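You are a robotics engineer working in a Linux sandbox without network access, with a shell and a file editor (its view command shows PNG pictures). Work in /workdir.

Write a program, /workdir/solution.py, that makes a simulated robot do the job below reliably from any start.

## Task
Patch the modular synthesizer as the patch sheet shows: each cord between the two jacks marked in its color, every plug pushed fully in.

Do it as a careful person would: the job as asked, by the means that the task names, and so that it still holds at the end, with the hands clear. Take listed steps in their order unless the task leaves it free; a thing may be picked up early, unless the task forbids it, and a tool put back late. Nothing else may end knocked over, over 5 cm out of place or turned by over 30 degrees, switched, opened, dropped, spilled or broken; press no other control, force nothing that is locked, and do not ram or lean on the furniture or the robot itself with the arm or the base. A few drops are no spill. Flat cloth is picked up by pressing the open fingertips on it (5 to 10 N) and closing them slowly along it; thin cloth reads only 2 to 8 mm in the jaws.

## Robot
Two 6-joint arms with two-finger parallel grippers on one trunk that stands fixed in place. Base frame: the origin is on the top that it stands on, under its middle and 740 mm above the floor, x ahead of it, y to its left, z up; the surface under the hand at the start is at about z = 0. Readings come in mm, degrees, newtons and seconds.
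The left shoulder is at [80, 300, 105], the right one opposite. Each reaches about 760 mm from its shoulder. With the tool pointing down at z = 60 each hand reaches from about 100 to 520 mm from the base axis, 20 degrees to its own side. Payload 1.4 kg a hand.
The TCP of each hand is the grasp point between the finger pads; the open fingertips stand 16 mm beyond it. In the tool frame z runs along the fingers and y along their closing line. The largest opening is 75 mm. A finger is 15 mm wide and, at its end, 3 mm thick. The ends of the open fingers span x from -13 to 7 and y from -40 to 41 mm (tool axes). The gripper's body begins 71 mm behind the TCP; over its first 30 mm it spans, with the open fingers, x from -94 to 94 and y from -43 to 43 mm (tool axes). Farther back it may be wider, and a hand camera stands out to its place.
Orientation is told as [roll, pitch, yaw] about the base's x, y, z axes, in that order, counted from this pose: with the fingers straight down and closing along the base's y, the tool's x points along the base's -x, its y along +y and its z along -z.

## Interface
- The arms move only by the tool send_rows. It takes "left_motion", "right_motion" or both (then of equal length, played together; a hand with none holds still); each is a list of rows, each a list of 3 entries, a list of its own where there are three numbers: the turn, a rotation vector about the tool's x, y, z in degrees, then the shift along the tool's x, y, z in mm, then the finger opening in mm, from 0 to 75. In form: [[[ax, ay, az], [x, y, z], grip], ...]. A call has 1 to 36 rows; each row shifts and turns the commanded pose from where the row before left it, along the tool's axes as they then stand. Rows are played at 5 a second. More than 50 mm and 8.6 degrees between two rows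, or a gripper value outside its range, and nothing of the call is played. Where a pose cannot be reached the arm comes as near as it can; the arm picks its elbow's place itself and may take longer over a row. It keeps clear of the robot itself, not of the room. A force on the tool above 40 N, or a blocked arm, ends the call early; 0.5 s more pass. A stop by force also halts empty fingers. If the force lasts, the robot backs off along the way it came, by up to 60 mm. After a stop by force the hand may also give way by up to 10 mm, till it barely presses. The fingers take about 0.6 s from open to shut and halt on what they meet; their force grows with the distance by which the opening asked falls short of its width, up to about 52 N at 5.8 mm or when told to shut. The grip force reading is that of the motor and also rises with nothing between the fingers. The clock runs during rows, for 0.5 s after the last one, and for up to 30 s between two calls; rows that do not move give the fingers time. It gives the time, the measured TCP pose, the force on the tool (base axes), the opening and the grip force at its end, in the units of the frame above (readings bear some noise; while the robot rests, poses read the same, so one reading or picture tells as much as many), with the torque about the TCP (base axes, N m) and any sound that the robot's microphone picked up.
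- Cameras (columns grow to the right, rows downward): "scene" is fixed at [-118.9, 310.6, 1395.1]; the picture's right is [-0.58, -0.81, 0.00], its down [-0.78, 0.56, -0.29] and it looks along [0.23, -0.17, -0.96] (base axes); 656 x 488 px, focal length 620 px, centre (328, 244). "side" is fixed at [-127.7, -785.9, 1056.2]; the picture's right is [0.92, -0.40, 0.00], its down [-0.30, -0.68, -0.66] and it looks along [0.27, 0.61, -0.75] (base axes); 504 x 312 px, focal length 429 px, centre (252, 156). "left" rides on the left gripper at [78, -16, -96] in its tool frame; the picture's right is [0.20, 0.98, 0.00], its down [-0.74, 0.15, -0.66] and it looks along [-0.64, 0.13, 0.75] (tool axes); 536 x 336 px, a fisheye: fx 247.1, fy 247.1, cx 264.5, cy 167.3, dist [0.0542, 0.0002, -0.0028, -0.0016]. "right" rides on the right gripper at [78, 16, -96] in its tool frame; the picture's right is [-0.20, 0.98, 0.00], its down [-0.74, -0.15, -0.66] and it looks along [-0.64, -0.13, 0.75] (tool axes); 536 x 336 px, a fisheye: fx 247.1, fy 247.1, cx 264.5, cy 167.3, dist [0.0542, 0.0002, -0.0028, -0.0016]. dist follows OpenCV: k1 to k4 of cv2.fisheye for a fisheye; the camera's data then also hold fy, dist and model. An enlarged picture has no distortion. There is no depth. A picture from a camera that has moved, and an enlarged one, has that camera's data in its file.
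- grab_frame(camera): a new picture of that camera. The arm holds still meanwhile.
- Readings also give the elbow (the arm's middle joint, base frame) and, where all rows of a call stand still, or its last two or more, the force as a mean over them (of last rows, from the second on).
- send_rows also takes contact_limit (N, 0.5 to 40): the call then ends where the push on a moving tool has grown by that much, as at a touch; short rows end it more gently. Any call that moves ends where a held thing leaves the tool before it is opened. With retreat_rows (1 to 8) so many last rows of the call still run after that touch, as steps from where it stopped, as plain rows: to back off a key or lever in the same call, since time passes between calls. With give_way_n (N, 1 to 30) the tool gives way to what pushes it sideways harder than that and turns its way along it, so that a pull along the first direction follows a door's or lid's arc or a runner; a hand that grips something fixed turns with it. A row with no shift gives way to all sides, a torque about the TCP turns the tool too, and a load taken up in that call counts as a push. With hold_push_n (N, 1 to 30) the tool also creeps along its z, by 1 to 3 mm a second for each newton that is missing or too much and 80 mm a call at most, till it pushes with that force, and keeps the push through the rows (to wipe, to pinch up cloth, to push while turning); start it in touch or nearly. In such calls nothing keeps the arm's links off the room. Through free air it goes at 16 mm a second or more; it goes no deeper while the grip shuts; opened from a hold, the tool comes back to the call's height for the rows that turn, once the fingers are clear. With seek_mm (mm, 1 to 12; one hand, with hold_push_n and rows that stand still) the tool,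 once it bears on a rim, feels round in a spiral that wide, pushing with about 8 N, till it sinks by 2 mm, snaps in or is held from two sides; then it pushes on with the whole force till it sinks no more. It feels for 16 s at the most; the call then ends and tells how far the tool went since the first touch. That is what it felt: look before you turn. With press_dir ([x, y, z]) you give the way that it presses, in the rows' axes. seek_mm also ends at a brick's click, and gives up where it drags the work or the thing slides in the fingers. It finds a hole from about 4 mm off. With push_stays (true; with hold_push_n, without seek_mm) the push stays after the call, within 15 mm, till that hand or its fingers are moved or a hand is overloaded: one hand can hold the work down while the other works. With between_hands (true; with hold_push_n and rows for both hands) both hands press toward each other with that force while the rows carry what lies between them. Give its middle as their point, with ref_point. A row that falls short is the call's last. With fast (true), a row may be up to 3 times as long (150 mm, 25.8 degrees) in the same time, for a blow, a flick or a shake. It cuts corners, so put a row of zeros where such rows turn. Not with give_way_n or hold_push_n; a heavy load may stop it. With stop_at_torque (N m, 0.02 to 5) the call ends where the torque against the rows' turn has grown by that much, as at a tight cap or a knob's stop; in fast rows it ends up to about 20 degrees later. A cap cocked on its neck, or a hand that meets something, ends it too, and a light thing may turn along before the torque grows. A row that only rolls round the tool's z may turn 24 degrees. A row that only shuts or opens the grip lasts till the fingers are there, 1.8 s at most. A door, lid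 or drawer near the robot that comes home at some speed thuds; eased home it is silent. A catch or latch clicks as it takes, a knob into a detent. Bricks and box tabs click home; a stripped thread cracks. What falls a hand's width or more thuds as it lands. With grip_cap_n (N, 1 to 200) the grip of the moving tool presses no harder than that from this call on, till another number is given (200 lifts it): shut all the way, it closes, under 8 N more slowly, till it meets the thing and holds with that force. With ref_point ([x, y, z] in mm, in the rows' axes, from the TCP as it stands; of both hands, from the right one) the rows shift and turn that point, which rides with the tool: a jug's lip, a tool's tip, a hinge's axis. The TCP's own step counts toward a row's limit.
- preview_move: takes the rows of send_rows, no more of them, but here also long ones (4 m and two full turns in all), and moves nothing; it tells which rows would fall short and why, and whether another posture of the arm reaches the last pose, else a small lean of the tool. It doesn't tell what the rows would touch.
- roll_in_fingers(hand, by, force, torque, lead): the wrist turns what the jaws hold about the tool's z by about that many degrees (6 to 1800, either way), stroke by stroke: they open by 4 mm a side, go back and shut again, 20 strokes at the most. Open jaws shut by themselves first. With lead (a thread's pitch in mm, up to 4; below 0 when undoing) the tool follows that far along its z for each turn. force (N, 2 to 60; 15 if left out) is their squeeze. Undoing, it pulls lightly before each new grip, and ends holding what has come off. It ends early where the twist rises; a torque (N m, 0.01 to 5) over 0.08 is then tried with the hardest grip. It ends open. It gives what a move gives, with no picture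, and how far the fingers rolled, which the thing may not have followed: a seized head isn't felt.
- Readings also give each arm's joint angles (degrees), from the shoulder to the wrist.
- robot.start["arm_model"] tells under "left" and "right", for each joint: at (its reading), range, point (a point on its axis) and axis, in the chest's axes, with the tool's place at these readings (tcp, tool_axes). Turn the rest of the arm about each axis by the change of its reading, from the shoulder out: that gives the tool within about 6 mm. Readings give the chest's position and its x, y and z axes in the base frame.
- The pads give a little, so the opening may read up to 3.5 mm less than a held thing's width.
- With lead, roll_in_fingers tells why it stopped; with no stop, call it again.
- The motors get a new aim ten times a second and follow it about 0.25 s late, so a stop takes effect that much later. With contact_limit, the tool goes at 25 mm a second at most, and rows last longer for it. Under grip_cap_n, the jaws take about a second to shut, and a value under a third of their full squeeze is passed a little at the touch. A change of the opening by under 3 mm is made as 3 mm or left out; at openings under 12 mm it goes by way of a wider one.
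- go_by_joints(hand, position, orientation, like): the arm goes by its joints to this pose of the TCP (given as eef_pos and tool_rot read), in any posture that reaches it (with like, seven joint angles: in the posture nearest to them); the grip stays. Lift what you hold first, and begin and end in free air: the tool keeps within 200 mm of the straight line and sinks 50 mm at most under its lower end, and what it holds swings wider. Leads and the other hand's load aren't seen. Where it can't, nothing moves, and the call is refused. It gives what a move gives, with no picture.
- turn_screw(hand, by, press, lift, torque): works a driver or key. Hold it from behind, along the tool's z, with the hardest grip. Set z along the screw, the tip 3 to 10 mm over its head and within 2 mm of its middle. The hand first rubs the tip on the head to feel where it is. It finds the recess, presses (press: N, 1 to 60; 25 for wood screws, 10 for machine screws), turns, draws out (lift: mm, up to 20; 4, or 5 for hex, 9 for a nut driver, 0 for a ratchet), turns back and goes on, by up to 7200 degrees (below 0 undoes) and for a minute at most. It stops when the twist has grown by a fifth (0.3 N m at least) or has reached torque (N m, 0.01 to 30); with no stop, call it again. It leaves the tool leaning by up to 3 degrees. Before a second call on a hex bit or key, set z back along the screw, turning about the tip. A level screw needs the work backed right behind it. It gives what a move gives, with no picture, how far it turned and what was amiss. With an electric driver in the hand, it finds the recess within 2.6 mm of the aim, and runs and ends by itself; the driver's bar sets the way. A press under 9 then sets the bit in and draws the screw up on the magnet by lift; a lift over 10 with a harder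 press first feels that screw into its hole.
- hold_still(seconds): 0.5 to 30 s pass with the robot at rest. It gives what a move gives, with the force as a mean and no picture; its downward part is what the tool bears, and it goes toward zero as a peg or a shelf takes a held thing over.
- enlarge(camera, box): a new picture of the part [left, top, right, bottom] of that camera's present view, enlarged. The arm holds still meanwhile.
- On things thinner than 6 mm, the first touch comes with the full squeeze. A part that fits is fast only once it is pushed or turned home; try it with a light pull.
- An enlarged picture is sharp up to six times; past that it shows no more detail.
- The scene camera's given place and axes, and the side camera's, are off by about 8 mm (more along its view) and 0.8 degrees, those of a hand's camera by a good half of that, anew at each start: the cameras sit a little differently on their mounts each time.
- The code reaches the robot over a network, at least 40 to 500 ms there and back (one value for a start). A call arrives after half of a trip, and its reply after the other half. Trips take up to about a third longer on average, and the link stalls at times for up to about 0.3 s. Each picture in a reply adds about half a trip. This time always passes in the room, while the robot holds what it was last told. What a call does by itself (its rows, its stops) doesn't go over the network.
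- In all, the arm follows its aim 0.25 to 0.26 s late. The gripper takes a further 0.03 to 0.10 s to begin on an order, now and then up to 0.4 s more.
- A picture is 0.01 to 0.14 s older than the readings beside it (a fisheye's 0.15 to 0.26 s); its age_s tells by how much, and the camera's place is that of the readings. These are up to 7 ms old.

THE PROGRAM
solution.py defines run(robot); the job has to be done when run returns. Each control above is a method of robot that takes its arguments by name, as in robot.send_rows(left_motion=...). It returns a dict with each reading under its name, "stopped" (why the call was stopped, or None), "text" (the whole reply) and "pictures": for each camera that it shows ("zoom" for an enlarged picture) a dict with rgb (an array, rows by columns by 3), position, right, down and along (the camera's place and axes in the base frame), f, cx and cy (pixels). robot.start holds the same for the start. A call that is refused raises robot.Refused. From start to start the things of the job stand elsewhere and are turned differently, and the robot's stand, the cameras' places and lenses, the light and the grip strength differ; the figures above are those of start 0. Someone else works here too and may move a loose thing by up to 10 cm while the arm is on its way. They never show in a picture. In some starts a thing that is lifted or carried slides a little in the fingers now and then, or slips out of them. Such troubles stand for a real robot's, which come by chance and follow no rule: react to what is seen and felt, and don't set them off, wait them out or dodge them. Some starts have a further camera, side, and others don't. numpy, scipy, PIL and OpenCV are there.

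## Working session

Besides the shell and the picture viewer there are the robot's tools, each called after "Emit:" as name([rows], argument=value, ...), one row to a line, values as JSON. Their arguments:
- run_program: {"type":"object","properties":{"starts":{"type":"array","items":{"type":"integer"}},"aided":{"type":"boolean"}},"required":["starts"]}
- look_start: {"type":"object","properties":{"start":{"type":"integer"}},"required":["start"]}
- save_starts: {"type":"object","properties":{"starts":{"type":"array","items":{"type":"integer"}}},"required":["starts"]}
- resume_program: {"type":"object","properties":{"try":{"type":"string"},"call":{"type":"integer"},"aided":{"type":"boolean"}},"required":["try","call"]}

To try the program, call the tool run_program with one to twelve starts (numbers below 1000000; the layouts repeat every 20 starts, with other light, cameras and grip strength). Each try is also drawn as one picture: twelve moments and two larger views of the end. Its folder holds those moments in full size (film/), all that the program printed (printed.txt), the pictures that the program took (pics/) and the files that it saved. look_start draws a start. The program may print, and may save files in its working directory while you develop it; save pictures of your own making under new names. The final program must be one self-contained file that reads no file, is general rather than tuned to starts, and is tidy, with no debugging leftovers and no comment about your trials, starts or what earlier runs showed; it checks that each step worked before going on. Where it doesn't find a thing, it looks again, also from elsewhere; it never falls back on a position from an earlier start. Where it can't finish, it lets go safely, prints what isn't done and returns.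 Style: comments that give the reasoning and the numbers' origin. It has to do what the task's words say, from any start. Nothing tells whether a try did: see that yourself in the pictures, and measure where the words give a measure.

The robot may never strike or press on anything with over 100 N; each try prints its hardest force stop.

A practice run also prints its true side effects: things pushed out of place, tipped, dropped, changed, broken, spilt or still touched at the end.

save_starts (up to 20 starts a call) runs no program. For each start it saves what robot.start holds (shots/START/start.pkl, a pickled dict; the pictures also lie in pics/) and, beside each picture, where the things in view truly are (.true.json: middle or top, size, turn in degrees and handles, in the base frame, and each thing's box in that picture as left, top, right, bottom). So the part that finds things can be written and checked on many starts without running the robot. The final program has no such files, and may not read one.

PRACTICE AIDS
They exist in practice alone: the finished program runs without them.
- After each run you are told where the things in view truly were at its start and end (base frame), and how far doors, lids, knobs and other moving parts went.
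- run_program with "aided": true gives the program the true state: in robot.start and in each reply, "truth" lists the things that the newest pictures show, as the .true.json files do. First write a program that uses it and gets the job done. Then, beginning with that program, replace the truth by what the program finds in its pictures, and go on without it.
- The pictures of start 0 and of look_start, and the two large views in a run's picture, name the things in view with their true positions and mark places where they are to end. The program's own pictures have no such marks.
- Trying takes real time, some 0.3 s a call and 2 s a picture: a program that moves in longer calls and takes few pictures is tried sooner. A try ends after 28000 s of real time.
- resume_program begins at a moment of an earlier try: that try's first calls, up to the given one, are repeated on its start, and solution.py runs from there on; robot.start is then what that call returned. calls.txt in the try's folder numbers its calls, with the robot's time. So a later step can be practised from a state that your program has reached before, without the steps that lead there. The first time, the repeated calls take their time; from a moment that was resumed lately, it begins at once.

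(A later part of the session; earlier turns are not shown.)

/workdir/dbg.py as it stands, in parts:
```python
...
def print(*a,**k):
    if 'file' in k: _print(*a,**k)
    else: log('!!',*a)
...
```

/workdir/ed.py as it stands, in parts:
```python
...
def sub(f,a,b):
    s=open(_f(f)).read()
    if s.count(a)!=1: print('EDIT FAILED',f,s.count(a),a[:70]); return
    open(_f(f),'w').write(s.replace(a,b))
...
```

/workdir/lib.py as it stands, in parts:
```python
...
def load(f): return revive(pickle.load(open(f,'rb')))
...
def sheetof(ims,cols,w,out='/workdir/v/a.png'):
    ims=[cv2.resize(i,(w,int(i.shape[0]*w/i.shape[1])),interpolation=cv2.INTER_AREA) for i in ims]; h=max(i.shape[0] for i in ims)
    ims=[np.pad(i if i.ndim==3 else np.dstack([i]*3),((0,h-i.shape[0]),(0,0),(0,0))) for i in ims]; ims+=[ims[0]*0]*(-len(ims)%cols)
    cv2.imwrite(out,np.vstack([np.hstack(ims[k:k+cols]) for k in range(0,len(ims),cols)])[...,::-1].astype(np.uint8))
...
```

```bash
cd /workdir; cat dbg.py var.py lib.py ed.py lg.sh sv.py t.py; ls runs runs/019*; nproc; free -g
```

```text
# ---------------- development only
import pickle,time,os,functools,traceback
np.set_printoptions(precision=1,suppress=True,linewidth=200)
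LOGF=open('log.txt','w'); J={}; T0=time.time()
def log(*a):
    j=J.get('job'); t=max(h.reply['time'] for h in j.hands) if j else 0
    print('%4.0f'%t,*a,file=LOGF,flush=True)
def fp(p,loc=True):
    pan=J['job'].panel; m=pan.local(p.middle) if loc else p.middle; w=p.way@pan.R if loc else p.way
    if not loc: return '%s %.0f,%.0f a%.0f s%.2f'%(m.round().astype(int)[::2],m[1],wrapped(azimuth_of(w)),angle_in_fingers(p),p.score)
    return '%s%s az%.0f r%.0f'%(p.colour[0],m.round().astype(int),azimuth_of(w)%360,np.degrees(np.arcsin(w[2])))
N=[0]
def save(tag,im):
    N[0]+=1; cv2.imwrite('d%03d_%s.jpg'%(N[0],tag),im[...,::-1],[1,85]); return N[0]
def draw(v,ps):
    im=v.rgb.copy()
    for p in ps:
        for u in v.pixel(outline_points(v,p.middle[None],p.way[None])[0])[0]: cv2.circle(im,tuple(int(x*16) for x in np.clip(u,-99,999)),24 if len(ps)==1 else 10,(255,0,255),-1,cv2.LINE_AA,4)
    return im
def wrap(cls,name,pre=None,post=None):
    f=getattr(cls,name) if cls else globals()[name]
    def g(*a,**k):
        if pre: pre(*a,**k)
        r=f(*a,**k)
        if post: post(r,*a,**k)
        return r
    setattr(cls,name,g) if cls else globals().__setitem__(name,g)
def az(h): return '%.0f'%(azimuth_of(h.pose()[1][:,0]@J['job'].panel.R)%360)
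def hs(h): return '%s p%s f%s w%.1f'%(h.side[0],J['job'].panel.local(h.pose()[0]),h.force,h.width)
def keep(tag,**k):
    def plain(o):
        if isinstance(o,View): return dict(cls='View',**{a:(cv2.imencode('.jpg',b[...,::-1],[1,97])[1] if a=='rgb' else b) for a,b in o.__dict__.items() if a!='maps'})
        if isinstance(o,Plug): return dict(cls='Plug',**o.__dict__)
        if isinstance(o,Panel): return dict(cls='Panel',o=o.o,R=o.R)
        if isinstance(o,dict): return {a:plain(b) for a,b in o.items()}
        if isinstance(o,(list,tuple)): return [plain(b) for b in o]
        return o
    pickle.dump(plain(k),open('k%03d_%s.pkl'%(N[0],tag),'wb'))
class Spy:
    def __init__(s,r): s.r=r; s.truth={}
    def __getattr__(s,n):
        f=getattr(s.r,n)
        if n not in('send_rows','enlarge','go_by_joints','preview_move'): return f
        def g(**k):
            r=f(**k); J[n]=J.get(n,0)+1
            if n=='send_rows' and (r['stopped'] or 'short' in r['text']): log('TEXT',[l for l in r['text'].split('\n') if 'short' in l or 'stop' in l])
            if r.get('truth'): J.setdefault('truth',[]).append(r['truth']); J['truth']=J['truth'][-4:]
            return r
        return g
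_init=Job.__init__
def _i(s,robot): _init(s,Spy(robot)); J['job']=s
Job.__init__=_i
wrap(Job,'calibrate',post=lambda r,s,h:h.side=='right' and log('cal',[len(h.sightings) for h in s.hands],s.panel.o))
def _sv(r,s):
    n=save('survey',np.vstack([np.hstack([draw(v,s.plan.loose) for v in s.plan.views[k:k+2]]) for k in(0,2)]))
    keep('survey',views=s.plan.views,panel=s.panel,truth=J.get('truth'),standing=s.plan.standing,loose=s.plan.loose)
    c=s.next_colour(); log('SURVEY',n,'%d/%d'%(len(s.plan.loose),12-len(s.plan.standing)),*[fp(p) for p in s.plan.loose if p.colour==c],'real %.0f'%(time.time()-T0))
wrap(Job,'survey',post=_sv)
def _fit(r,views,guess,side,spread,widths,tries=600,**k):
    if tries>200 and norm(guess.middle)>60:
        n=save('fit',np.hstack([draw(v,[r]) for v in views])); keep('fit',views=views,guess=guess,fit=r)
        log('     fit',n,fp(r),'s%.2f'%r.score,[int(is_seen(v,r)) for v in views])
wrap(None,'fit_plug',post=_fit)
def _fh(r,s,views):
    n=save('fit',np.hstack([draw(v,[r]) for v in views])); keep('held',views=views,guess=s.held,fit=r)
    log('     held',n,fp(r,False),''.join(str(int(is_seen(v,r))) for v in views))
wrap(Job,'fit_held',post=_fh)
wrap(Job,'pick',pre=lambda s,h,p,b=False:log(' pick',h.side[0],'back' if b else ''),post=lambda r,s,h,p,b=False:log(' picked',hs(h)))
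wrap(Job,'take_standing',pre=lambda s,h,j:log(' take',h.side[0],j),post=lambda r,s,h,j:log('   took',fp(s.held,False),'az',az(h),'w%.1f'%h.width))
def _sw(s,h,e): J['steps']=[]
wrap(Job,'swing_upright',pre=_sw,post=lambda r,s,h,e:log(' swung',len(J['steps']),'w%.1f'%J['steps'][1][0] if len(J['steps'])>1 else '','lag%.0f'%max(x[1] for x in J['steps']),'y%.0f'%s.panel.local(h.pose()[0])[1]))
wrap(Hand,'bear_on',post=lambda r,h,p,R:J.setdefault('steps',[]).append((h.width,norm(h.aim[0]-h.p))))
wrap(Job,'enter',pre=lambda s,h,j:log(' enter',j),post=lambda r,s,h,j:log('   in az',az(h),(s.panel.local(s.held.carried_by(*h.pose()).at(0))-JACKS[j]).round().astype(int)))
wrap(Job,'push',post=lambda r,s,h,*f:log('   pushed',f[-1],'%.1f'%(PANEL_TOP-s.held.carried_by(*h.pose()).at(0)[2]),'snap' if r else '',h.force.round()))
wrap(Job,'lay_down',pre=lambda s,h,p:log(' lay',h.side,fp(p)))
wrap(Job,'leave_in',post=lambda r,s,h,j:log('   seated' if j in s.seated else '   rests',j))
wrap(None,'drawn_back',post=lambda r,v,p:(log('   back',r,save('back',draw(v,[p]))),keep('back',views=[v],fit=p,r=r)))
def _ga(r,s,views,c):
    if views is not s.plan.views: log('  search',save('search',draw(views[-1],r)),*map(fp,r)); keep('search',views=views[-1:],panel=s.panel,truth=J.get('truth'),colour=c)
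wrap(Job,'gather',post=_ga)
Missed.__init__=lambda s,m:(Exception.__init__(s,m),log('   missed:',m))[0]
wrap(Hand,'command',post=lambda r,s,*a,**k:r and 'snap' not in r and log('   heard',r,hs(s)))
wrap(Hand,'take_bearings',post=lambda r,s,p:r or log('   no bearings'))
wrap(Hand,'settle',post=lambda r,s,p,R,w=0.7:w<=1 and log('   settle',s.pose()[0]-p))
wrap(Job,'recover',pre=lambda s:log('   scene',save('trouble',s.scene_at(s.panel.world([60,0,0]),230).rgb)))
_print=print
def print(*a,**k):
    if 'file' in k: _print(*a,**k)
    else: log('!!',*a)
def run(robot):
    try: s=Job(robot); VARIANT(s); s.work()
    except Exception: log('CRASH',traceback.format_exc().replace('\n',' // ')[-500:])
    s=J['job']; save('end',s.scene_at(s.panel.world([60,0,0]),200).rgb); log('END seated',len(s.seated),'previews',J.get('preview_move'),'real %.0f'%(time.time()-T0))
def VARIANT(s):
    if int(s.robot.start['pictures']['scene']['rgb'].sum())%2:
        log('variant B')
        own=s.own_jacks
        def own_jacks(colour,ends):
            j=own(colour,ends)
            if not s.jacks_holding(colour) and cord_needed(ends[1],s.hole(j[1]))<SLACK+15: return j[::-1]
            return j
        s.own_jacks=own_jacks
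import glob,pickle,json,sys,time
for f in sorted(glob.glob('/workdir/m/*.py')): exec(compile(open(f).read(),f,'exec'))
np.set_printoptions(precision=1,suppress=True,linewidth=160)
def revive(o):
    if isinstance(o,dict) and 'cls' in o:
        x=object.__new__(globals()[o['cls']]); x.__dict__.update(o)
        if o['cls']=='View': x.maps={}
        return x
    if isinstance(o,dict): return {k:revive(v) for k,v in o.items()}
    if isinstance(o,(list,tuple)): return [revive(i) for i in o]
    return o
def load(f): return revive(pickle.load(open(f,'rb')))
def start(n): return pickle.load(open(f'/workdir/shots/{n}/start.pkl','rb'))
def sheetof(ims,cols,w,out='/workdir/v/a.png'):
    ims=[cv2.resize(i,(w,int(i.shape[0]*w/i.shape[1])),interpolation=cv2.INTER_AREA) for i in ims]; h=max(i.shape[0] for i in ims)
    ims=[np.pad(i if i.ndim==3 else np.dstack([i]*3),((0,h-i.shape[0]),(0,0),(0,0))) for i in ims]; ims+=[ims[0]*0]*(-len(ims)%cols)
    cv2.imwrite(out,np.vstack([np.hstack(ims[k:k+cols]) for k in range(0,len(ims),cols)])[...,::-1].astype(np.uint8))
def dots(im,uv,c=(255,0,255),r=1):
    for u in np.reshape(uv,(-1,2)): cv2.circle(im,tuple(int(round(x*16)) for x in u),int(r*16),c,-1,cv2.LINE_AA,4)
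    return im
def pic(f):
    j=json.load(open(f.replace('.png','.json'))); j['rgb']=cv2.imread(f)[...,::-1].copy(); return j
def run_tiles(run):
    "panel and the surveys' tiles of a run"
    fs=sorted(glob.glob('/workdir/runs/%s/pics/*.png'%run),key=lambda f:int(f.split('/')[-1].split('_')[0]))
    sc=View(pic([f for f in fs if 'scene' in f][1])); z=[]
    for f in fs:
        if 'zoom' in f and json.load(open(f.replace('.png','.json')))['position'][2]>900: z.append(f)
    pan=Panel([View(pic(f)) for f in z[:2]],*rough_panel(sc))
    z=z[3:]; return pan,[[f for f in z[k:k+4]] for k in range(0,len(z)-3,4)]
def _f(f): return '/workdir/m/'+f+'.py' if '.' not in f else f
def sub(f,a,b):
    s=open(_f(f)).read()
    if s.count(a)!=1: print('EDIT FAILED',f,s.count(a),a[:70]); return
    open(_f(f),'w').write(s.replace(a,b))
def between(f,a,z,b):
    s=open(_f(f)).read(); i=s.find(a); j=s.find(z,i+1) if z else len(s)
    if s.count(a)!=1 or j<0: print('EDIT FAILED',f,s.count(a),j,a[:70]); open('/workdir/failed.txt','a').write(b); return
    open(_f(f),'w').write(s[:i]+b+s[j:])
#!/bin/sh
# compact log: lg.sh RUN FROM TO [extra grep -v pattern]
awk -v a=${2:-0} -v b=${3:-99999} '$1>=a && $1<=b' /workdir/runs/$1/log.txt | grep -v "settle\|picked\|TEXT\|pushed 24\|^ *[0-9]*  *fit\|${4:-zzzz}" | sed -e 's/  */ /g; s/\[ /[/g; s/ real [0-9]*//; s/Trying again: //; s/ \[1, 1\]//; s/ \[1\]//; s/\. /  /g; s/\.\]/]/g; s/^ //; s/; the commanded.*//; s/the [a-z]* arm stopped (stopped//; s/ \[[-0-9 ]*\]$//; s/ (the readings.*//' | awk '{t=$1; $1=""; if($2=="SURVEY") printf "\n%s%s",t,$0; else printf " |%s",$0} END{print ""}'
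# sv.py RUN cols width n1 n2 ... : montage of debug pictures; n:k = k-th tile of a survey / k-th half of a two-view fit
import sys,glob,cv2,numpy as np
run,cols,w=sys.argv[1],int(sys.argv[2]),int(sys.argv[3]); ims=[]
for a in sys.argv[4:]:
    if '/' in a: run,a=a.split('/')
    n,*k=a.split(':'); f=glob.glob('/workdir/runs/%s/d%03d_*.jpg'%(run,int(n)))[0]; im=cv2.imread(f)
    if 'survey' in f and k: k=int(k[0]); h,ww=im.shape[0]//2,im.shape[1]//2; im=im[k//2*h:k//2*h+h,k%2*ww:k%2*ww+ww]
    elif 'fit' in f and im.shape[1]>1.5*im.shape[0]: k=int(k[0]) if k else 1; ww=im.shape[1]//2; im=im[:,k*ww:k*ww+ww]
    im=cv2.resize(im,(w,im.shape[0]*w//im.shape[1]),interpolation=cv2.INTER_AREA); cv2.putText(im,a,(3,14),0,.5,(0,255,255),1); ims.append(im)
ims+=[ims[0][:1]*0]*(-len(ims)%cols); rows=[]
for k in range(0,len(ims),cols):
    h=max(i.shape[0] for i in ims[k:k+cols]); rows.append(np.hstack([np.pad(i,((0,h-i.shape[0]),(0,0),(0,0))) for i in ims[k:k+cols]]))
cv2.imwrite('/workdir/v/a.png',np.vstack(rows))
from lib import *
d=load('runs/013_start155/data.pkl')
class R:
    class Refused(Exception): pass
    def go_by_joints(s,**k): raise s.Refused()
    def preview_move(s,**k): s.n=getattr(s,'n',0)+1; return dict(text='')
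for n,yc,x0 in((0,66,236),(0,230,250),(0,179,206),(0,130,205),(0,90,272),(0,230,275)):
    r=R(); r.start=start(n); job=Job(r); pan=d['pan']; pan.o=np.array([x0,yc,61.]); pan.R=np.eye(3); job.panel=pan
    job.plan=pl=Planner(pan,job.hands,pan.world(SHEET_DOTS+[350,0,-61])); pl.views=[View(dict(r.start['pictures']['scene'],rgb=np.zeros((488,656,3),np.uint8)))]
    job.patch=dict(red=[0,10],yellow=[1,12],blue=[2,14],purple=[3,6],green=[4,15],orange=[5,11])
    Y=dict(blue=(425,385),green=(345,305),yellow=(265,225),purple=(-225,-265),red=(-305,-345),orange=(-385,-425))
    pl.loose=[Plug(c,pan.world([10,y,-45]),heading(180,-5)) for c in Y for y in Y[c]]
    cur=[None]; out=[]
    def pick(h,p,b=False):
        cur[0]=p; pl.loose=[q for q in pl.loose if q is not p]; out.append('%s%s%s'%(p.colour[0],h.side[0].upper(),'b'*b))
        for q in pl.lying(p.colour): q.way=heading(180-40*np.sign(pan.local(q.middle)[1]),-5)
    def lay(h,s): out[-1]+='>lay%s'%pan.local(s.middle)[:2]; pl.loose.append(s)
    def take(h,j): cur[0]=pl.standing.pop(j); out.append('%s%s%d'%(cur[0].colour[0],h.side[0].upper(),j))
    def carry(h,j,e,m):
        c=pl.insertion(h,HELD_UPRIGHT,j); out[-1]+='>%d'%j+('(az%.0f)'%(azimuth_of(c.poses[0][1][:,0])%360) if abs(wrapped(azimuth_of(c.poses[0][1][:,0])-180))>15 else ''); pl.standing[j]=job.plug_in(j,cur[0].colour)
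        if j in job.patch[cur[0].colour]: job.seated.add(j)
    job.pick=pick; job.lay_down=lay; job.take_standing=take; job.pull_out=lambda h,j:None; job.carry_to=carry
    t=time.time()
    for _ in range(26):
        c=job.next_colour()
        if not c: break
        try: job.advance(c)
        except Trouble as e: out.append(str(e)); break
    print(x0,yc,*out,'%.0fs'%(time.time()-t),getattr(r,'n',0))
runs:
002_start3
003_start3
004_start0
004_start11
004_start9
005_start0
006_start11
007_start0
007_start11
008_start0
008_start9
009_start0
010_start0
011_start0
012_start1
013_start110
013_start133
013_start155
013_start177
013_start22
013_start45
013_start66
013_start88
014_start0
015_start0
016_start0
016_start155
016_start22
016_start88
017_start22
018_start0
019_start200
019_start202
019_start205
019_start208
019_start211
019_start213
019_start215
019_start217

runs/019_start200:
calls.txt
d001_survey.jpg
d002_fit.jpg
d003_fit.jpg
d004_fit.jpg
d005_trouble.jpg
d006_survey.jpg
d007_fit.jpg
d008_fit.jpg
d009_fit.jpg
d010_fit.jpg
d011_fit.jpg
d012_trouble.jpg
d013_survey.jpg
d014_fit.jpg
d015_fit.jpg
d016_fit.jpg
d017_trouble.jpg
d018_survey.jpg
d019_fit.jpg
d020_fit.jpg
d021_fit.jpg
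d022_trouble.jpg
d023_survey.jpg
d024_fit.jpg
d025_fit.jpg
d026_fit.jpg
d027_fit.jpg
d028_fit.jpg
d029_back.jpg
d030_survey.jpg
d031_fit.jpg
d032_fit.jpg
d033_fit.jpg
d034_trouble.jpg
d035_survey.jpg
d036_fit.jpg
d037_fit.jpg
d038_fit.jpg
d039_fit.jpg
d040_fit.jpg
d041_back.jpg
d042_survey.jpg
d043_fit.jpg
d044_fit.jpg
d045_fit.jpg
d046_fit.jpg
d047_trouble.jpg
d048_survey.jpg
d049_fit.jpg
d050_fit.jpg
d051_fit.jpg
d052_fit.jpg
d053_fit.jpg
d054_survey.jpg
d055_fit.jpg
d056_fit.jpg
d057_fit.jpg
d058_fit.jpg
d059_fit.jpg
d060_fit.jpg
d061_trouble.jpg
d062_survey.jpg
d063_fit.jpg
d064_fit.jpg
d065_fit.jpg
d066_trouble.jpg
d067_survey.jpg
d068_fit.jpg
d069_fit.jpg
d070_fit.jpg
d071_trouble.jpg
d072_survey.jpg
d073_fit.jpg
d074_fit.jpg
d075_fit.jpg
d076_fit.jpg
d077_fit.jpg
d078_trouble.jpg
d079_survey.jpg
d080_fit.jpg
d081_fit.jpg
d082_fit.jpg
d083_fit.jpg
d084_fit.jpg
d085_survey.jpg
d086_fit.jpg
d087_fit.jpg
d088_fit.jpg
d089_trouble.jpg
d090_survey.jpg
d091_fit.jpg
d092_fit.jpg
d093_trouble.jpg
d094_survey.jpg
d095_fit.jpg
d096_fit.jpg
d097_trouble.jpg
d098_survey.jpg
d099_fit.jpg
d100_fit.jpg
d101_fit.jpg
d102_trouble.jpg
d103_survey.jpg
d104_fit.jpg
d105_trouble.jpg
d106_survey.jpg
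d107_fit.jpg
d108_trouble.jpg
d109_survey.jpg
d110_fit.jpg
d111_fit.jpg
d112_fit.jpg
d113_fit.jpg
d114_fit.jpg
d115_trouble.jpg
d116_survey.jpg
d117_fit.jpg
d118_fit.jpg
d119_fit.jpg
d120_fit.jpg
d121_fit.jpg
d122_survey.jpg
d123_fit.jpg
d124_fit.jpg
d125_fit.jpg
d126_trouble.jpg
d127_survey.jpg
d128_fit.jpg
d129_fit.jpg
d130_fit.jpg
d131_trouble.jpg
d132_survey.jpg
d133_fit.jpg
d134_fit.jpg
d135_fit.jpg
d136_trouble.jpg
d137_survey.jpg
d138_fit.jpg
d139_fit.jpg
d140_fit.jpg
d141_trouble.jpg
d142_survey.jpg
d143_fit.jpg
d144_fit.jpg
d145_trouble.jpg
d146_survey.jpg
d147_fit.jpg
d148_fit.jpg
d149_fit.jpg
d150_trouble.jpg
d151_survey.jpg
d152_fit.jpg
d153_fit.jpg
d154_fit.jpg
d155_fit.jpg
d156_trouble.jpg
d157_survey.jpg
d158_fit.jpg
d159_trouble.jpg
d160_survey.jpg
d161_end.jpg
film
film.png
k001_survey.pkl
k002_fit.pkl
k003_fit.pkl
k004_held.pkl
k006_survey.pkl
k007_fit.pkl
k008_fit.pkl
k009_held.pkl
k010_held.pkl
k011_held.pkl
k013_survey.pkl
k014_fit.pkl
k015_fit.pkl
k016_held.pkl
k018_survey.pkl
k019_fit.pkl
k020_fit.pkl
k021_held.pkl
k023_survey.pkl
k024_fit.pkl
k025_fit.pkl
k026_held.pkl
k027_held.pkl
k028_held.pkl
k029_back.pkl
k030_survey.pkl
k031_fit.pkl
k032_fit.pkl
k033_held.pkl
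k035_survey.pkl
k036_fit.pkl
k037_fit.pkl
k038_held.pkl
k039_held.pkl
k040_held.pkl
k041_back.pkl
k042_survey.pkl
k043_fit.pkl
k044_fit.pkl
k045_held.pkl
k046_held.pkl
k048_survey.pkl
k049_fit.pkl
k050_fit.pkl
k051_held.pkl
k052_held.pkl
k053_held.pkl
k054_survey.pkl
k055_fit.pkl
k056_fit.pkl
k057_held.pkl
k058_held.pkl
k059_held.pkl
k060_held.pkl
k062_survey.pkl
k063_fit.pkl
k064_fit.pkl
k065_held.pkl
k067_survey.pkl
k068_fit.pkl
k069_fit.pkl
k070_held.pkl
k072_survey.pkl
k073_fit.pkl
k074_fit.pkl
k075_held.pkl
k076_held.pkl
k077_held.pkl
k079_survey.pkl
k080_fit.pkl
k081_fit.pkl
k082_held.pkl
k083_held.pkl
k084_held.pkl
k085_survey.pkl
k086_fit.pkl
k087_fit.pkl
k088_held.pkl
k090_survey.pkl
k091_fit.pkl
k092_fit.pkl
k094_survey.pkl
k095_fit.pkl
k096_fit.pkl
k098_survey.pkl
k099_fit.pkl
k100_fit.pkl
k101_held.pkl
k103_survey.pkl
k104_fit.pkl
k106_survey.pkl
k107_fit.pkl
k109_survey.pkl
k110_fit.pkl
k111_fit.pkl
k112_held.pkl
k113_held.pkl
k114_held.pkl
k116_survey.pkl
k117_fit.pkl
k118_fit.pkl
k119_held.pkl
k120_held.pkl
k121_held.pkl
k122_survey.pkl
k123_fit.pkl
k124_fit.pkl
k125_held.pkl
k127_survey.pkl
k128_fit.pkl
k129_fit.pkl
k130_held.pkl
k132_survey.pkl
k133_fit.pkl
k134_fit.pkl
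k135_held.pkl
k137_survey.pkl
k138_fit.pkl
k139_fit.pkl
k140_held.pkl
k142_survey.pkl
k143_fit.pkl
k144_fit.pkl
k146_survey.pkl
k147_fit.pkl
k148_fit.pkl
k149_held.pkl
k151_survey.pkl
k152_fit.pkl
k153_fit.pkl
k154_held.pkl
k155_held.pkl
k157_survey.pkl
k158_fit.pkl
k160_survey.pkl
log.txt
pics
printed.txt
solution.py

runs/019_start202:
calls.txt
d001_survey.jpg
d002_fit.jpg
d003_fit.jpg
d004_fit.jpg
d005_fit.jpg
d006_fit.jpg
d007_back.jpg
d008_survey.jpg
d009_fit.jpg
d010_fit.jpg
d011_fit.jpg
d012_trouble.jpg
d013_survey.jpg
d014_fit.jpg
d015_fit.jpg
d016_fit.jpg
d017_fit.jpg
d018_fit.jpg
d019_fit.jpg
d020_back.jpg
d021_survey.jpg
d022_fit.jpg
d023_fit.jpg
d024_fit.jpg
d025_fit.jpg
d026_fit.jpg
d027_back.jpg
d028_survey.jpg
d029_fit.jpg
d030_fit.jpg
d031_fit.jpg
d032_fit.jpg
d033_fit.jpg
d034_back.jpg
d035_survey.jpg
d036_fit.jpg
d037_fit.jpg
d038_fit.jpg
d039_fit.jpg
d040_fit.jpg
d041_fit.jpg
d042_end.jpg
film
film.png
k001_survey.pkl
k002_fit.pkl
k003_fit.pkl
k004_held.pkl
k005_held.pkl
k006_held.pkl
k007_back.pkl
k008_survey.pkl
k009_fit.pkl
k010_fit.pkl
k011_held.pkl
k013_survey.pkl
k014_fit.pkl
k015_fit.pkl
k016_held.pkl
k017_held.pkl
k018_held.pkl
k019_held.pkl
k020_back.pkl
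k021_survey.pkl
k022_fit.pkl
k023_fit.pkl
k024_held.pkl
k025_held.pkl
k026_held.pkl
k027_back.pkl
k028_survey.pkl
k029_fit.pkl
k030_fit.pkl
k031_held.pkl
k032_held.pkl
k033_held.pkl
k034_back.pkl
k035_survey.pkl
k036_fit.pkl
k037_fit.pkl
k038_held.pkl
k039_held.pkl
k040_held.pkl
k041_held.pkl
log.txt
pics
printed.txt
solution.py

runs/019_start205:
calls.txt
d001_survey.jpg
d002_fit.jpg
d003_fit.jpg
d004_trouble.jpg
d005_survey.jpg
d006_fit.jpg
d007_fit.jpg
d008_fit.jpg
d009_fit.jpg
d010_fit.jpg
d011_back.jpg
d012_survey.jpg
d013_fit.jpg
d014_fit.jpg
d015_fit.jpg
d016_fit.jpg
d017_fit.jpg
d018_back.jpg
d019_survey.jpg
d020_fit.jpg
d021_fit.jpg
d022_fit.jpg
d023_fit.jpg
d024_fit.jpg
d025_back.jpg
d026_survey.jpg
d027_fit.jpg
d028_fit.jpg
d029_fit.jpg
d030_fit.jpg
d031_fit.jpg
d032_back.jpg
d033_survey.jpg
d034_fit.jpg
d035_fit.jpg
d036_fit.jpg
d037_fit.jpg
d038_trouble.jpg
d039_survey.jpg
d040_fit.jpg
d041_fit.jpg
d042_fit.jpg
d043_fit.jpg
d044_fit.jpg
d045_fit.jpg
d046_end.jpg
film
film.png
k001_survey.pkl
k002_fit.pkl
k003_fit.pkl
k005_survey.pkl
k006_fit.pkl
k007_fit.pkl
k008_held.pkl
k009_held.pkl
k010_held.pkl
k011_back.pkl
k012_survey.pkl
k013_fit.pkl
k014_fit.pkl
k015_held.pkl
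k016_held.pkl
k017_held.pkl
k018_back.pkl
k019_survey.pkl
k020_fit.pkl
k021_fit.pkl
k022_held.pkl
k023_held.pkl
k024_held.pkl
k025_back.pkl
k026_survey.pkl
k027_fit.pkl
k028_fit.pkl
k029_held.pkl
k030_held.pkl
k031_held.pkl
k032_back.pkl
k033_survey.pkl
k034_fit.pkl
k035_fit.pkl
k036_held.pkl
k037_held.pkl
k039_survey.pkl
k040_fit.pkl
k041_fit.pkl
k042_held.pkl
k043_held.pkl
k044_held.pkl
k045_held.pkl
log.txt
pics
printed.txt
solution.py

runs/019_start208:
calls.txt
d001_survey.jpg
d002_fit.jpg
d003_fit.jpg
d004_trouble.jpg
d005_survey.jpg
d006_fit.jpg
d007_trouble.jpg
d008_survey.jpg
d009_fit.jpg
d010_trouble.jpg
d011_survey.jpg
d012_fit.jpg
d013_fit.jpg
d014_fit.jpg
d015_fit.jpg
d016_fit.jpg
d017_back.jpg
d018_survey.jpg
d019_fit.jpg
d020_fit.jpg
d021_fit.jpg
d022_trouble.jpg
d023_survey.jpg
d024_fit.jpg
d025_fit.jpg
d026_fit.jpg
d027_trouble.jpg
d028_survey.jpg
d029_fit.jpg
d030_fit.jpg
d031_fit.jpg
d032_fit.jpg
d033_trouble.jpg
d034_survey.jpg
d035_fit.jpg
d036_fit.jpg
d037_fit.jpg
d038_fit.jpg
d039_fit.jpg
d040_fit.jpg
d041_survey.jpg
d042_fit.jpg
d043_fit.jpg
d044_fit.jpg
d045_fit.jpg
d046_trouble.jpg
d047_survey.jpg
d048_fit.jpg
d049_fit.jpg
d050_fit.jpg
d051_trouble.jpg
d052_survey.jpg
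d053_fit.jpg
d054_fit.jpg
d055_fit.jpg
d056_trouble.jpg
d057_survey.jpg
d058_search.jpg
d059_search.jpg
d060_search.jpg
d061_search.jpg
d062_search.jpg
d063_search.jpg
d064_search.jpg
d065_fit.jpg
d066_fit.jpg
d067_fit.jpg
d068_fit.jpg
d069_fit.jpg
d070_trouble.jpg
d071_survey.jpg
d072_fit.jpg
d073_fit.jpg
d074_fit.jpg
d075_fit.jpg
d076_fit.jpg
d077_survey.jpg
d078_fit.jpg
d079_fit.jpg
d080_fit.jpg
d081_fit.jpg
d082_fit.jpg
d083_back.jpg
d084_survey.jpg
d085_fit.jpg
d086_back.jpg
d087_trouble.jpg
d088_survey.jpg
d089_back.jpg
d090_trouble.jpg
d091_survey.jpg
d092_back.jpg
d093_survey.jpg
d094_search.jpg
d095_search.jpg
d096_search.jpg
d097_fit.jpg
d098_trouble.jpg
d099_survey.jpg
d100_search.jpg
d101_search.jpg
d102_search.jpg
d103_search.jpg
d104_fit.jpg
d105_trouble.jpg
d106_survey.jpg
d107_fit.jpg
d108_fit.jpg
d109_fit.jpg
d110_fit.jpg
d111_fit.jpg
d112_fit.jpg
d113_fit.jpg
d114_survey.jpg
d115_fit.jpg
d116_fit.jpg
d117_trouble.jpg
d118_survey.jpg
d119_fit.jpg
d120_fit.jpg
d121_trouble.jpg
d122_survey.jpg
d123_fit.jpg
d124_fit.jpg
d125_trouble.jpg
d126_survey.jpg
d127_fit.jpg
d128_fit.jpg
d129_fit.jpg
d130_trouble.jpg
d131_survey.jpg
d132_fit.jpg
d133_fit.jpg
d134_fit.jpg
d135_fit.jpg
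d136_fit.jpg
d137_trouble.jpg
d138_survey.jpg
d139_fit.jpg
d140_fit.jpg
d141_fit.jpg
d142_fit.jpg
d143_trouble.jpg
d144_survey.jpg
d145_fit.jpg
d146_trouble.jpg
d147_survey.jpg
d148_fit.jpg
d149_trouble.jpg
d150_survey.jpg
d151_end.jpg
film
film.png
k001_survey.pkl
k002_fit.pkl
k003_fit.pkl
k005_survey.pkl
k006_fit.pkl
k008_survey.pkl
k009_fit.pkl
k011_survey.pkl
k012_fit.pkl
k013_fit.pkl
k014_held.pkl
k015_held.pkl
k016_held.pkl
k017_back.pkl
k018_survey.pkl
k019_fit.pkl
k020_fit.pkl
k021_held.pkl
k023_survey.pkl
k024_fit.pkl
k025_fit.pkl
k026_held.pkl
k028_survey.pkl
k029_fit.pkl
k030_fit.pkl
k031_held.pkl
k032_held.pkl
k034_survey.pkl
k035_fit.pkl
k036_fit.pkl
k037_held.pkl
k038_held.pkl
k039_held.pkl
k040_held.pkl
k041_survey.pkl
k042_fit.pkl
k043_fit.pkl
k044_held.pkl
k045_held.pkl
k047_survey.pkl
k048_fit.pkl
k049_fit.pkl
k050_held.pkl
k052_survey.pkl
k053_fit.pkl
k054_fit.pkl
k055_held.pkl
k057_survey.pkl
k058_search.pkl
k059_search.pkl
k060_search.pkl
k061_search.pkl
k062_search.pkl
k063_search.pkl
k064_search.pkl
k065_fit.pkl
k066_fit.pkl
k067_held.pkl
k068_held.pkl
k069_held.pkl
k071_survey.pkl
k072_fit.pkl
k073_fit.pkl
k074_held.pkl
k075_held.pkl
k076_held.pkl
k077_survey.pkl
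k078_fit.pkl
k079_fit.pkl
k080_held.pkl
k081_held.pkl
k082_held.pkl
k083_back.pkl
k084_survey.pkl
k085_held.pkl
k086_back.pkl
k088_survey.pkl
k089_back.pkl
k091_survey.pkl
k092_back.pkl
k093_survey.pkl
k094_search.pkl
k095_search.pkl
k096_search.pkl
k097_fit.pkl
k099_survey.pkl
k100_search.pkl
k101_search.pkl
k102_search.pkl
k103_search.pkl
k104_fit.pkl
k106_survey.pkl
k107_fit.pkl
k108_fit.pkl
k109_held.pkl
k110_held.pkl
k111_held.pkl
k112_held.pkl
k113_held.pkl
k114_survey.pkl
k115_fit.pkl
k116_fit.pkl
k118_survey.pkl
k119_fit.pkl
k120_fit.pkl
k122_survey.pkl
k123_fit.pkl
k124_fit.pkl
k126_survey.pkl
k127_fit.pkl
k128_fit.pkl
k129_held.pkl
k131_survey.pkl
k132_fit.pkl
k133_fit.pkl
k134_held.pkl
k135_held.pkl
k136_held.pkl
k138_survey.pkl
k139_fit.pkl
k140_fit.pkl
k141_held.pkl
k142_held.pkl
k144_survey.pkl
k145_fit.pkl
k147_survey.pkl
k148_fit.pkl
k150_survey.pkl
log.txt
pics
printed.txt
solution.py

runs/019_start211:
calls.txt
d001_survey.jpg
d002_fit.jpg
d003_fit.jpg
d004_fit.jpg
d005_fit.jpg
d006_fit.jpg
d007_fit.jpg
d008_fit.jpg
d009_back.jpg
d010_survey.jpg
d011_fit.jpg
d012_fit.jpg
d013_fit.jpg
d014_trouble.jpg
d015_survey.jpg
d016_fit.jpg
d017_fit.jpg
d018_fit.jpg
d019_trouble.jpg
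d020_survey.jpg
d021_fit.jpg
d022_fit.jpg
d023_fit.jpg
d024_trouble.jpg
d025_survey.jpg
d026_fit.jpg
d027_fit.jpg
d028_fit.jpg
d029_fit.jpg
d030_fit.jpg
d031_back.jpg
d032_survey.jpg
d033_fit.jpg
d034_fit.jpg
d035_fit.jpg
d036_fit.jpg
d037_fit.jpg
d038_back.jpg
d039_survey.jpg
d040_fit.jpg
d041_trouble.jpg
d042_survey.jpg
d043_fit.jpg
d044_fit.jpg
d045_fit.jpg
d046_fit.jpg
d047_fit.jpg
d048_fit.jpg
d049_end.jpg
film
film.png
k001_survey.pkl
k002_fit.pkl
k003_fit.pkl
k004_held.pkl
k005_held.pkl
k006_held.pkl
k007_held.pkl
k008_held.pkl
k009_back.pkl
k010_survey.pkl
k011_fit.pkl
k012_fit.pkl
k013_held.pkl
k015_survey.pkl
k016_fit.pkl
k017_fit.pkl
k018_held.pkl
k020_survey.pkl
k021_fit.pkl
k022_fit.pkl
k023_held.pkl
k025_survey.pkl
k026_fit.pkl
k027_fit.pkl
k028_held.pkl
k029_held.pkl
k030_held.pkl
k031_back.pkl
k032_survey.pkl
k033_fit.pkl
k034_fit.pkl
k035_held.pkl
k036_held.pkl
k037_held.pkl
k038_back.pkl
k039_survey.pkl
k040_fit.pkl
k042_survey.pkl
k043_fit.pkl
k044_fit.pkl
k045_held.pkl
k046_held.pkl
k047_held.pkl
k048_held.pkl
log.txt
pics
printed.txt
solution.py

runs/019_start213:
d001_survey.jpg
d002_fit.jpg
d003_fit.jpg
k001_survey.pkl
k002_fit.pkl
k003_fit.pkl
log.txt
pics
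printed.txt
solution.py

runs/019_start215:
calls.txt
d001_survey.jpg
d002_fit.jpg
d003_fit.jpg
d004_trouble.jpg
d005_survey.jpg
d006_trouble.jpg
d007_survey.jpg
d008_fit.jpg
d009_fit.jpg
d010_trouble.jpg
d011_survey.jpg
d012_fit.jpg
d013_trouble.jpg
d014_survey.jpg
d015_fit.jpg
d016_trouble.jpg
d017_survey.jpg
d018_fit.jpg
d019_trouble.jpg
d020_survey.jpg
d021_fit.jpg
d022_fit.jpg
d023_fit.jpg
d024_trouble.jpg
d025_end.jpg
film
film.png
k001_survey.pkl
k002_fit.pkl
k003_fit.pkl
k005_survey.pkl
k007_survey.pkl
k008_fit.pkl
k009_fit.pkl
k011_survey.pkl
k012_fit.pkl
k014_survey.pkl
k015_fit.pkl
k017_survey.pkl
k018_fit.pkl
k020_survey.pkl
k021_fit.pkl
k022_fit.pkl
k023_held.pkl
log.txt
pics
printed.txt
solution.py

runs/019_start217:
calls.txt
d001_survey.jpg
d002_fit.jpg
d003_fit.jpg
d004_trouble.jpg
d005_survey.jpg
d006_fit.jpg
d007_fit.jpg
d008_trouble.jpg
d009_survey.jpg
d010_fit.jpg
d011_fit.jpg
d012_trouble.jpg
d013_survey.jpg
d014_fit.jpg
d015_fit.jpg
d016_fit.jpg
d017_fit.jpg
d018_fit.jpg
d019_back.jpg
d020_trouble.jpg
d021_survey.jpg
d022_back.jpg
d023_survey.jpg
d024_fit.jpg
d025_fit.jpg
d026_fit.jpg
d027_trouble.jpg
d028_survey.jpg
d029_fit.jpg
d030_fit.jpg
d031_fit.jpg
d032_fit.jpg
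d033_trouble.jpg
d034_survey.jpg
d035_fit.jpg
d036_fit.jpg
d037_fit.jpg
d038_fit.jpg
d039_fit.jpg
d040_back.jpg
d041_survey.jpg
d042_fit.jpg
d043_fit.jpg
d044_fit.jpg
d045_fit.jpg
d046_fit.jpg
d047_back.jpg
d048_survey.jpg
d049_fit.jpg
d050_fit.jpg
d051_fit.jpg
d052_fit.jpg
d053_fit.jpg
d054_trouble.jpg
d055_survey.jpg
d056_fit.jpg
d057_fit.jpg
d058_fit.jpg
d059_fit.jpg
d060_trouble.jpg
d061_survey.jpg
d062_fit.jpg
d063_fit.jpg
d064_fit.jpg
d065_fit.jpg
d066_trouble.jpg
d067_survey.jpg
d068_fit.jpg
d069_fit.jpg
d070_fit.jpg
d071_fit.jpg
d072_trouble.jpg
d073_survey.jpg
d074_fit.jpg
d075_fit.jpg
d076_fit.jpg
d077_trouble.jpg
d078_survey.jpg
d079_fit.jpg
d080_fit.jpg
d081_fit.jpg
d082_fit.jpg
d083_trouble.jpg
d084_survey.jpg
d085_fit.jpg
d086_fit.jpg
d087_fit.jpg
d088_fit.jpg
d089_trouble.jpg
d090_survey.jpg
d091_fit.jpg
d092_fit.jpg
d093_fit.jpg
d094_trouble.jpg
d095_survey.jpg
d096_fit.jpg
d097_fit.jpg
d098_fit.jpg
d099_fit.jpg
d100_fit.jpg
d101_back.jpg
d102_survey.jpg
d103_fit.jpg
d104_trouble.jpg
d105_survey.jpg
d106_fit.jpg
d107_trouble.jpg
d108_survey.jpg
d109_fit.jpg
d110_fit.jpg
d111_fit.jpg
d112_trouble.jpg
d113_survey.jpg
d114_fit.jpg
d115_fit.jpg
d116_fit.jpg
d117_fit.jpg
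d118_trouble.jpg
d119_end.jpg
film
film.png
k001_survey.pkl
k002_fit.pkl
k003_fit.pkl
k005_survey.pkl
k006_fit.pkl
k007_fit.pkl
k009_survey.pkl
k010_fit.pkl
k011_fit.pkl
k013_survey.pkl
k014_fit.pkl
k015_fit.pkl
k016_held.pkl
k017_held.pkl
k018_held.pkl
k019_back.pkl
k021_survey.pkl
k022_back.pkl
k023_survey.pkl
k024_fit.pkl
k025_fit.pkl
k026_held.pkl
k028_survey.pkl
k029_fit.pkl
k030_fit.pkl
k031_held.pkl
k032_held.pkl
k034_survey.pkl
k035_fit.pkl
k036_fit.pkl
k037_held.pkl
k038_held.pkl
k039_held.pkl
k040_back.pkl
k041_survey.pkl
k042_fit.pkl
k043_fit.pkl
k044_held.pkl
k045_held.pkl
k046_held.pkl
k047_back.pkl
k048_survey.pkl
k049_fit.pkl
k050_fit.pkl
k051_held.pkl
k052_held.pkl
k053_held.pkl
k055_survey.pkl
k056_fit.pkl
k057_fit.pkl
k058_held.pkl
k059_held.pkl
k061_survey.pkl
k062_fit.pkl
k063_fit.pkl
k064_held.pkl
k065_held.pkl
k067_survey.pkl
k068_fit.pkl
k069_fit.pkl
k070_held.pkl
k071_held.pkl
k073_survey.pkl
k074_fit.pkl
k075_fit.pkl
k076_held.pkl
k078_survey.pkl
k079_fit.pkl
k080_fit.pkl
k081_held.pkl
k082_held.pkl
k084_survey.pkl
k085_fit.pkl
k086_fit.pkl
k087_held.pkl
k088_held.pkl
k090_survey.pkl
k091_fit.pkl
k092_fit.pkl
k093_held.pkl
k095_survey.pkl
k096_fit.pkl
k097_fit.pkl
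k098_held.pkl
k099_held.pkl
k100_held.pkl
k101_back.pkl
k102_survey.pkl
k103_fit.pkl
k105_survey.pkl
k106_fit.pkl
k108_survey.pkl
k109_fit.pkl
k110_fit.pkl
k111_held.pkl
k113_survey.pkl
k114_fit.pkl
k115_fit.pkl
k116_held.pkl
k117_held.pkl
log.txt
pics
printed.txt
solution.py
2
               total        used        free      shared  buff/cache   available
Mem:               3           0           3           0           0           3
Swap:              0           0           0
```

View /workdir/start0/pics/000_scene.png

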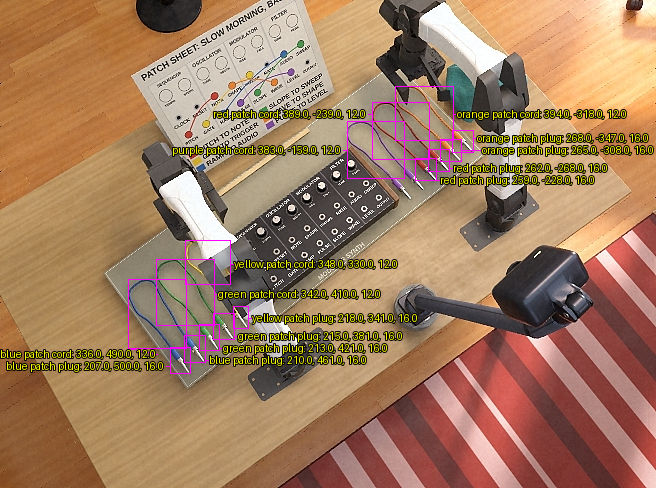

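View /workdir/start0/pics/000_side.png

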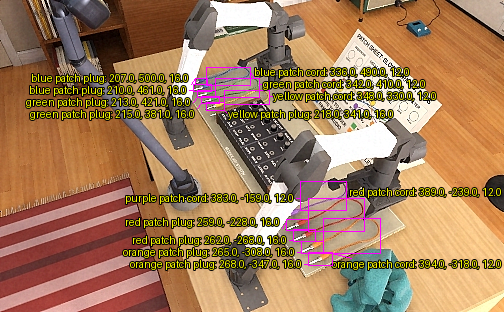

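```bash
cd /workdir; ls old/m016; awk '/def swing_upright/,/def push/' old/m016/g_job.py | head -80; awk '/def swing\(/,/def insertion/' old/m016/f_plan.py
```

```text
a_geom.py
b_panel.py
c_plug.py
d_sheet.py
e_arm.py
f_plan.py
g_job.py
    def swing_upright(self, hand, other_end):
        """Turn the plug between the pads against the back wall, grip it hard and measure it."""
        choice = self.plan.swing(hand, self.held, other_end)
        if choice is None:
            raise Trouble('the back wall is out of reach')
        (p, R), *arc, _ = choice.poses
        toward = unit(R[:, 0] * [1, 1, 0])
        self.travel(hand, p - 12 * toward, R)
        hand.settle(p - 8 * toward, R, 1.5)
        hand.command(rest=2, grip_cap_n=LIGHT_GRIP)
        p, R = arc[-1]
        hand.line(*[(P + 4 * toward, Q) for P, Q in choice.poses[:3]], step=6, free=False)
        # The soft wrist trails by about a centimetre; go on until the hand is truly over the tip.
        beyond = 4.0
        for _ in range(3):
            short = (p - hand.pose()[0]) @ toward
            if short < 1.5:
                break
            beyond += short + 1
            hand.line((p + beyond * toward, R), step=6, free=False)
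        hand.line((p - 12 * toward, R), free=False)
        hand.command(rest=4, grip_cap_n=FULL_GRIP)
        self.held = Plug(self.held.colour, PINCH + [0, 0, 2], heading(0, UPRIGHT - 3))
        views = []
        for height in (20, 38):
            hand.line((p - 12 * toward + height * UP, R))
            views.append(self.look_at_held(hand))
        self.measure_held(hand, views, [4, 1.2, 2.5, 2, 10])

    def insert(self, hand, jack):
        """Set the upright plug into a jack and push it home."""
        choice = self.plan.insertion(hand, self.held, jack)
        if choice is None:
            raise Trouble(f'{jack_name(jack)} is out of reach')
        p, R = choice.poses[0]
        self.travel(hand, p + 16 * UP, R)
        hand.take_bearings(self.panel)
        slid = drawn_back(self.look_at_held(hand), self.held)
        if slid is None or abs(slid) > 1.3:
            raise Missed('the plug has slid in the fingers')
        ahead, aside = unit(R[:, 0] * [1, 1, 0]), R[:, 1]
        # The camera judges least well how far the tip is from it, so try that way first.
        for shift in (0, 2.5 * ahead, -2.5 * ahead, 2.5 * aside, -2.5 * aside, 5 * ahead,
                      -5 * ahead):
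            hand.settle(p + shift + 4 * UP, R)
            hand.line((p + shift - 15 * UP, R), step=5, free=False)
            if hand.pose()[0][2] < p[2] - 7:
                return self.push_home(hand, jack)
            hand.line((p + shift + 6 * UP, R), free=False)
        raise Missed(f'the plug did not enter {jack_name(jack)}')

    def push_home(self, hand, jack):
    def swing(self, hand, held, other_end):
        """Where to swing a plug upright: poses along the arc, then one to see it against the mat.

        The tip goes down behind the back wall and stays there while the hand comes up over it.
        """
        start = angle_in_fingers(held)
        lean = max(SWING_LEAN, 35 - start)
        reach = norm((held.at(0) - PINCH)[::2])
        choices = []
        for y, slant in itertools.product(range(-160, 161, 20), (0, -12, 12, -24, 24)):
            azimuth = azimuth_of(-self.panel.R[:, 0]) + slant
            tip = self.panel.world([BACK_WALL + SHAFT_RADIUS, y, -16])
            poses = []
            for angle, tilt in zip(np.linspace(start + lean, 90, 3),
                                   np.linspace(lean, SWING_LEAN, 3)):
                R = tool_axes(azimuth, -tilt)
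                poses.append((tip - reach * heading(azimuth, -angle) - R @ PINCH, R))
            poses.append((poses[-1][0] - 12 * heading(azimuth) + 40 * UP, R))
            points = poses[0][0] + gripper_points(hand, 14) @ poses[0][1].T
            # Cords arch about 50 mm over their plugs, and the camera should stay out of them.
            arches = [norm(points[-8:].mean(0) - self.panel.world(JACKS[jack] + [25, 0, 70]))
                      for jack in self.standing]
            cost = (0.15 * abs(slant) + 0.1 * shortfall(min(arches, default=99), 90)
                    + 0.15 * max(norm((tip - other_end)[:2]) - 190, 0))
            if self.clearance(points) > 3:
                choices.append(Choice(cost, poses))
        return self.cheapest(hand, choices)

    def insertion(self, hand, held, jack):
```

```bash
cd /workdir; sh lg.sh 019_start217 0 800 | cut -c1-420; python3 - <<'E'
from lib import *
d=pickle.load(open('runs/019_start217/k001_survey.pkl','rb'))
for t in d['truth'][0][:3]: print(t)
print([t.get('name') for t in d['truth'][0]])
E
```

```text
 | variant B | no bearings | cal [6, 6] [242.2 80.9 61 ]
110 SURVEY 1 12/12 o[130 184 7] az184 r2 o[-195 272 -45] az279 r3 | pick l | !! the orange plug is no longer where it was. | scene 4
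148 SURVEY 5 12/12 o[25 185 -45] az271 r7 o[129 184 7] az184 r-13 | pick l | !! the orange plug is no longer where it was. | scene 8
187 SURVEY 9 12/12 o[130 184 7] az184 r-4 o[-194 271 -45] az279 r5 | pick l | !! the orange plug is no longer where it was. | scene 12
228 SURVEY 13 12/12 y[9 224 -45] az177 r-5 y[10 265 -45] az178 r-4 | pick l | held 16 [-3 11] 0,0 a8 s0.30 1 | held 17 [-6 12] -1,1 a65 s0.24 11 | swung 8 w13.2 lag24 y109 | enter 1 | held 18 [-9 18] -1,-1 a42 s0.23 0 | pushed 6 10.2 | in az 191 | pushed 27 21.5 | pushed 33 24.8 | pushed 6 20.0 | back 10.0 19 | !! the yellow plug is not home in front jack 2. | scene 20
371 SURVEY 21 11/11 y[57 247 -45] az154 r-8 | take l 1 | took [-3 9] -1,0 a67 s0.00 az 190 w12.7 | pushed 27 32.6 snap | back 0.0 22 | seated 1
425 SURVEY 23 11/11 y[57 247 -45] az154 r-6 | pick l | held 26 [-3 7] 0,0 a10 s0.30 1 | !! in row 2 (left hand): the held thing left the tool | scene 27
513 SURVEY 28 11/11 y[206 17 -45] az131 r-3 | pick l | held 31 [-10 10] 0,0 a5 s0.23 1 | held 32 [15 18] 1,2 a14 s0.23 1 | !! the yellow plug is not in the fingers as it should be. | scene 33 | lay left y[10 260 -45] az180 r0
607 SURVEY 34 11/11 y[-12 258 -45] az194 r-2 | pick l | held 37 [1 11] 0,1 a15 s0.31 1 | held 38 [-5 18] 1,1 a64 s0.25 11 | swung 9 w13.4 lag28 y-9 | enter 12 | held 39 [-7 21] 0,1 a63 s0.26 1 | pushed 6 13.8 | in az 180 | pushed 27 35.1 snap | back -0.5 40 | seated 12
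756 SURVEY 41 10/10 p[9 -265 -45] az179 r-1 p[9 -225 -45] az179 r2 | pick r | held 44 [-5 13] -1,-0 a3 s0.28 1
{'name': 'red patch cord', 'centre': [356.0, -251.0, 12.0], 'corners': [[425.0, -232.0, 11.0], [262.0, -228.0, 16.0], [261.0, -268.0, 16.0], [424.0, -282.0, 11.0]], 'top_z': 16.0}
{'name': 'red patch plug', 'centre': [228.0, -227.0, 16.0], 'size': [14.0, 14.0, 72.0], 'yaw': -92.0, 'tilt': 90, 'foot_top_z': [9.0, 23.0]}
{'name': 'red patch plug', 'centre': [227.0, -267.0, 16.0], 'size': [14.0, 14.0, 72.0], 'yaw': -92.0, 'tilt': 90, 'foot_top_z': [9.0, 23.0]}
['red patch cord', 'red patch plug', 'red patch plug', 'yellow patch cord', 'yellow patch plug', 'yellow patch plug', 'blue patch cord', 'blue patch plug', 'blue patch plug', 'green patch cord', 'green patch plug', 'green patch plug', 'orange patch cord', 'orange patch plug', 'orange patch plug', 'purple patch cord']
```

```bash
cd /workdir; python3 - <<'E'
from ed import *
sub('lib.py',"if o['cls']=='View': x.maps={}","if o['cls']=='View':\n            x.maps={}\n            if x.rgb.ndim<3: x.rgb=cv2.imdecode(x.rgb,1)[...,::-1].copy()")
E
python3 - <<'E'
from lib import *
ims=[]
for f in ['217/k016_held','217/k017_held','217/k018_held','217/k032_held','217/k038_held','217/k039_held','202/k005_held','202/k006_held','205/k009_held','205/k010_held','208/k015_held','208/k016_held']:
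    d=load('runs/019_start%s.pkl'%f); ims.append(d['views'][-1].rgb)
print(ims[0].shape)
sheetof(ims,4,340)
E
```

```text
(536, 536, 3)
```

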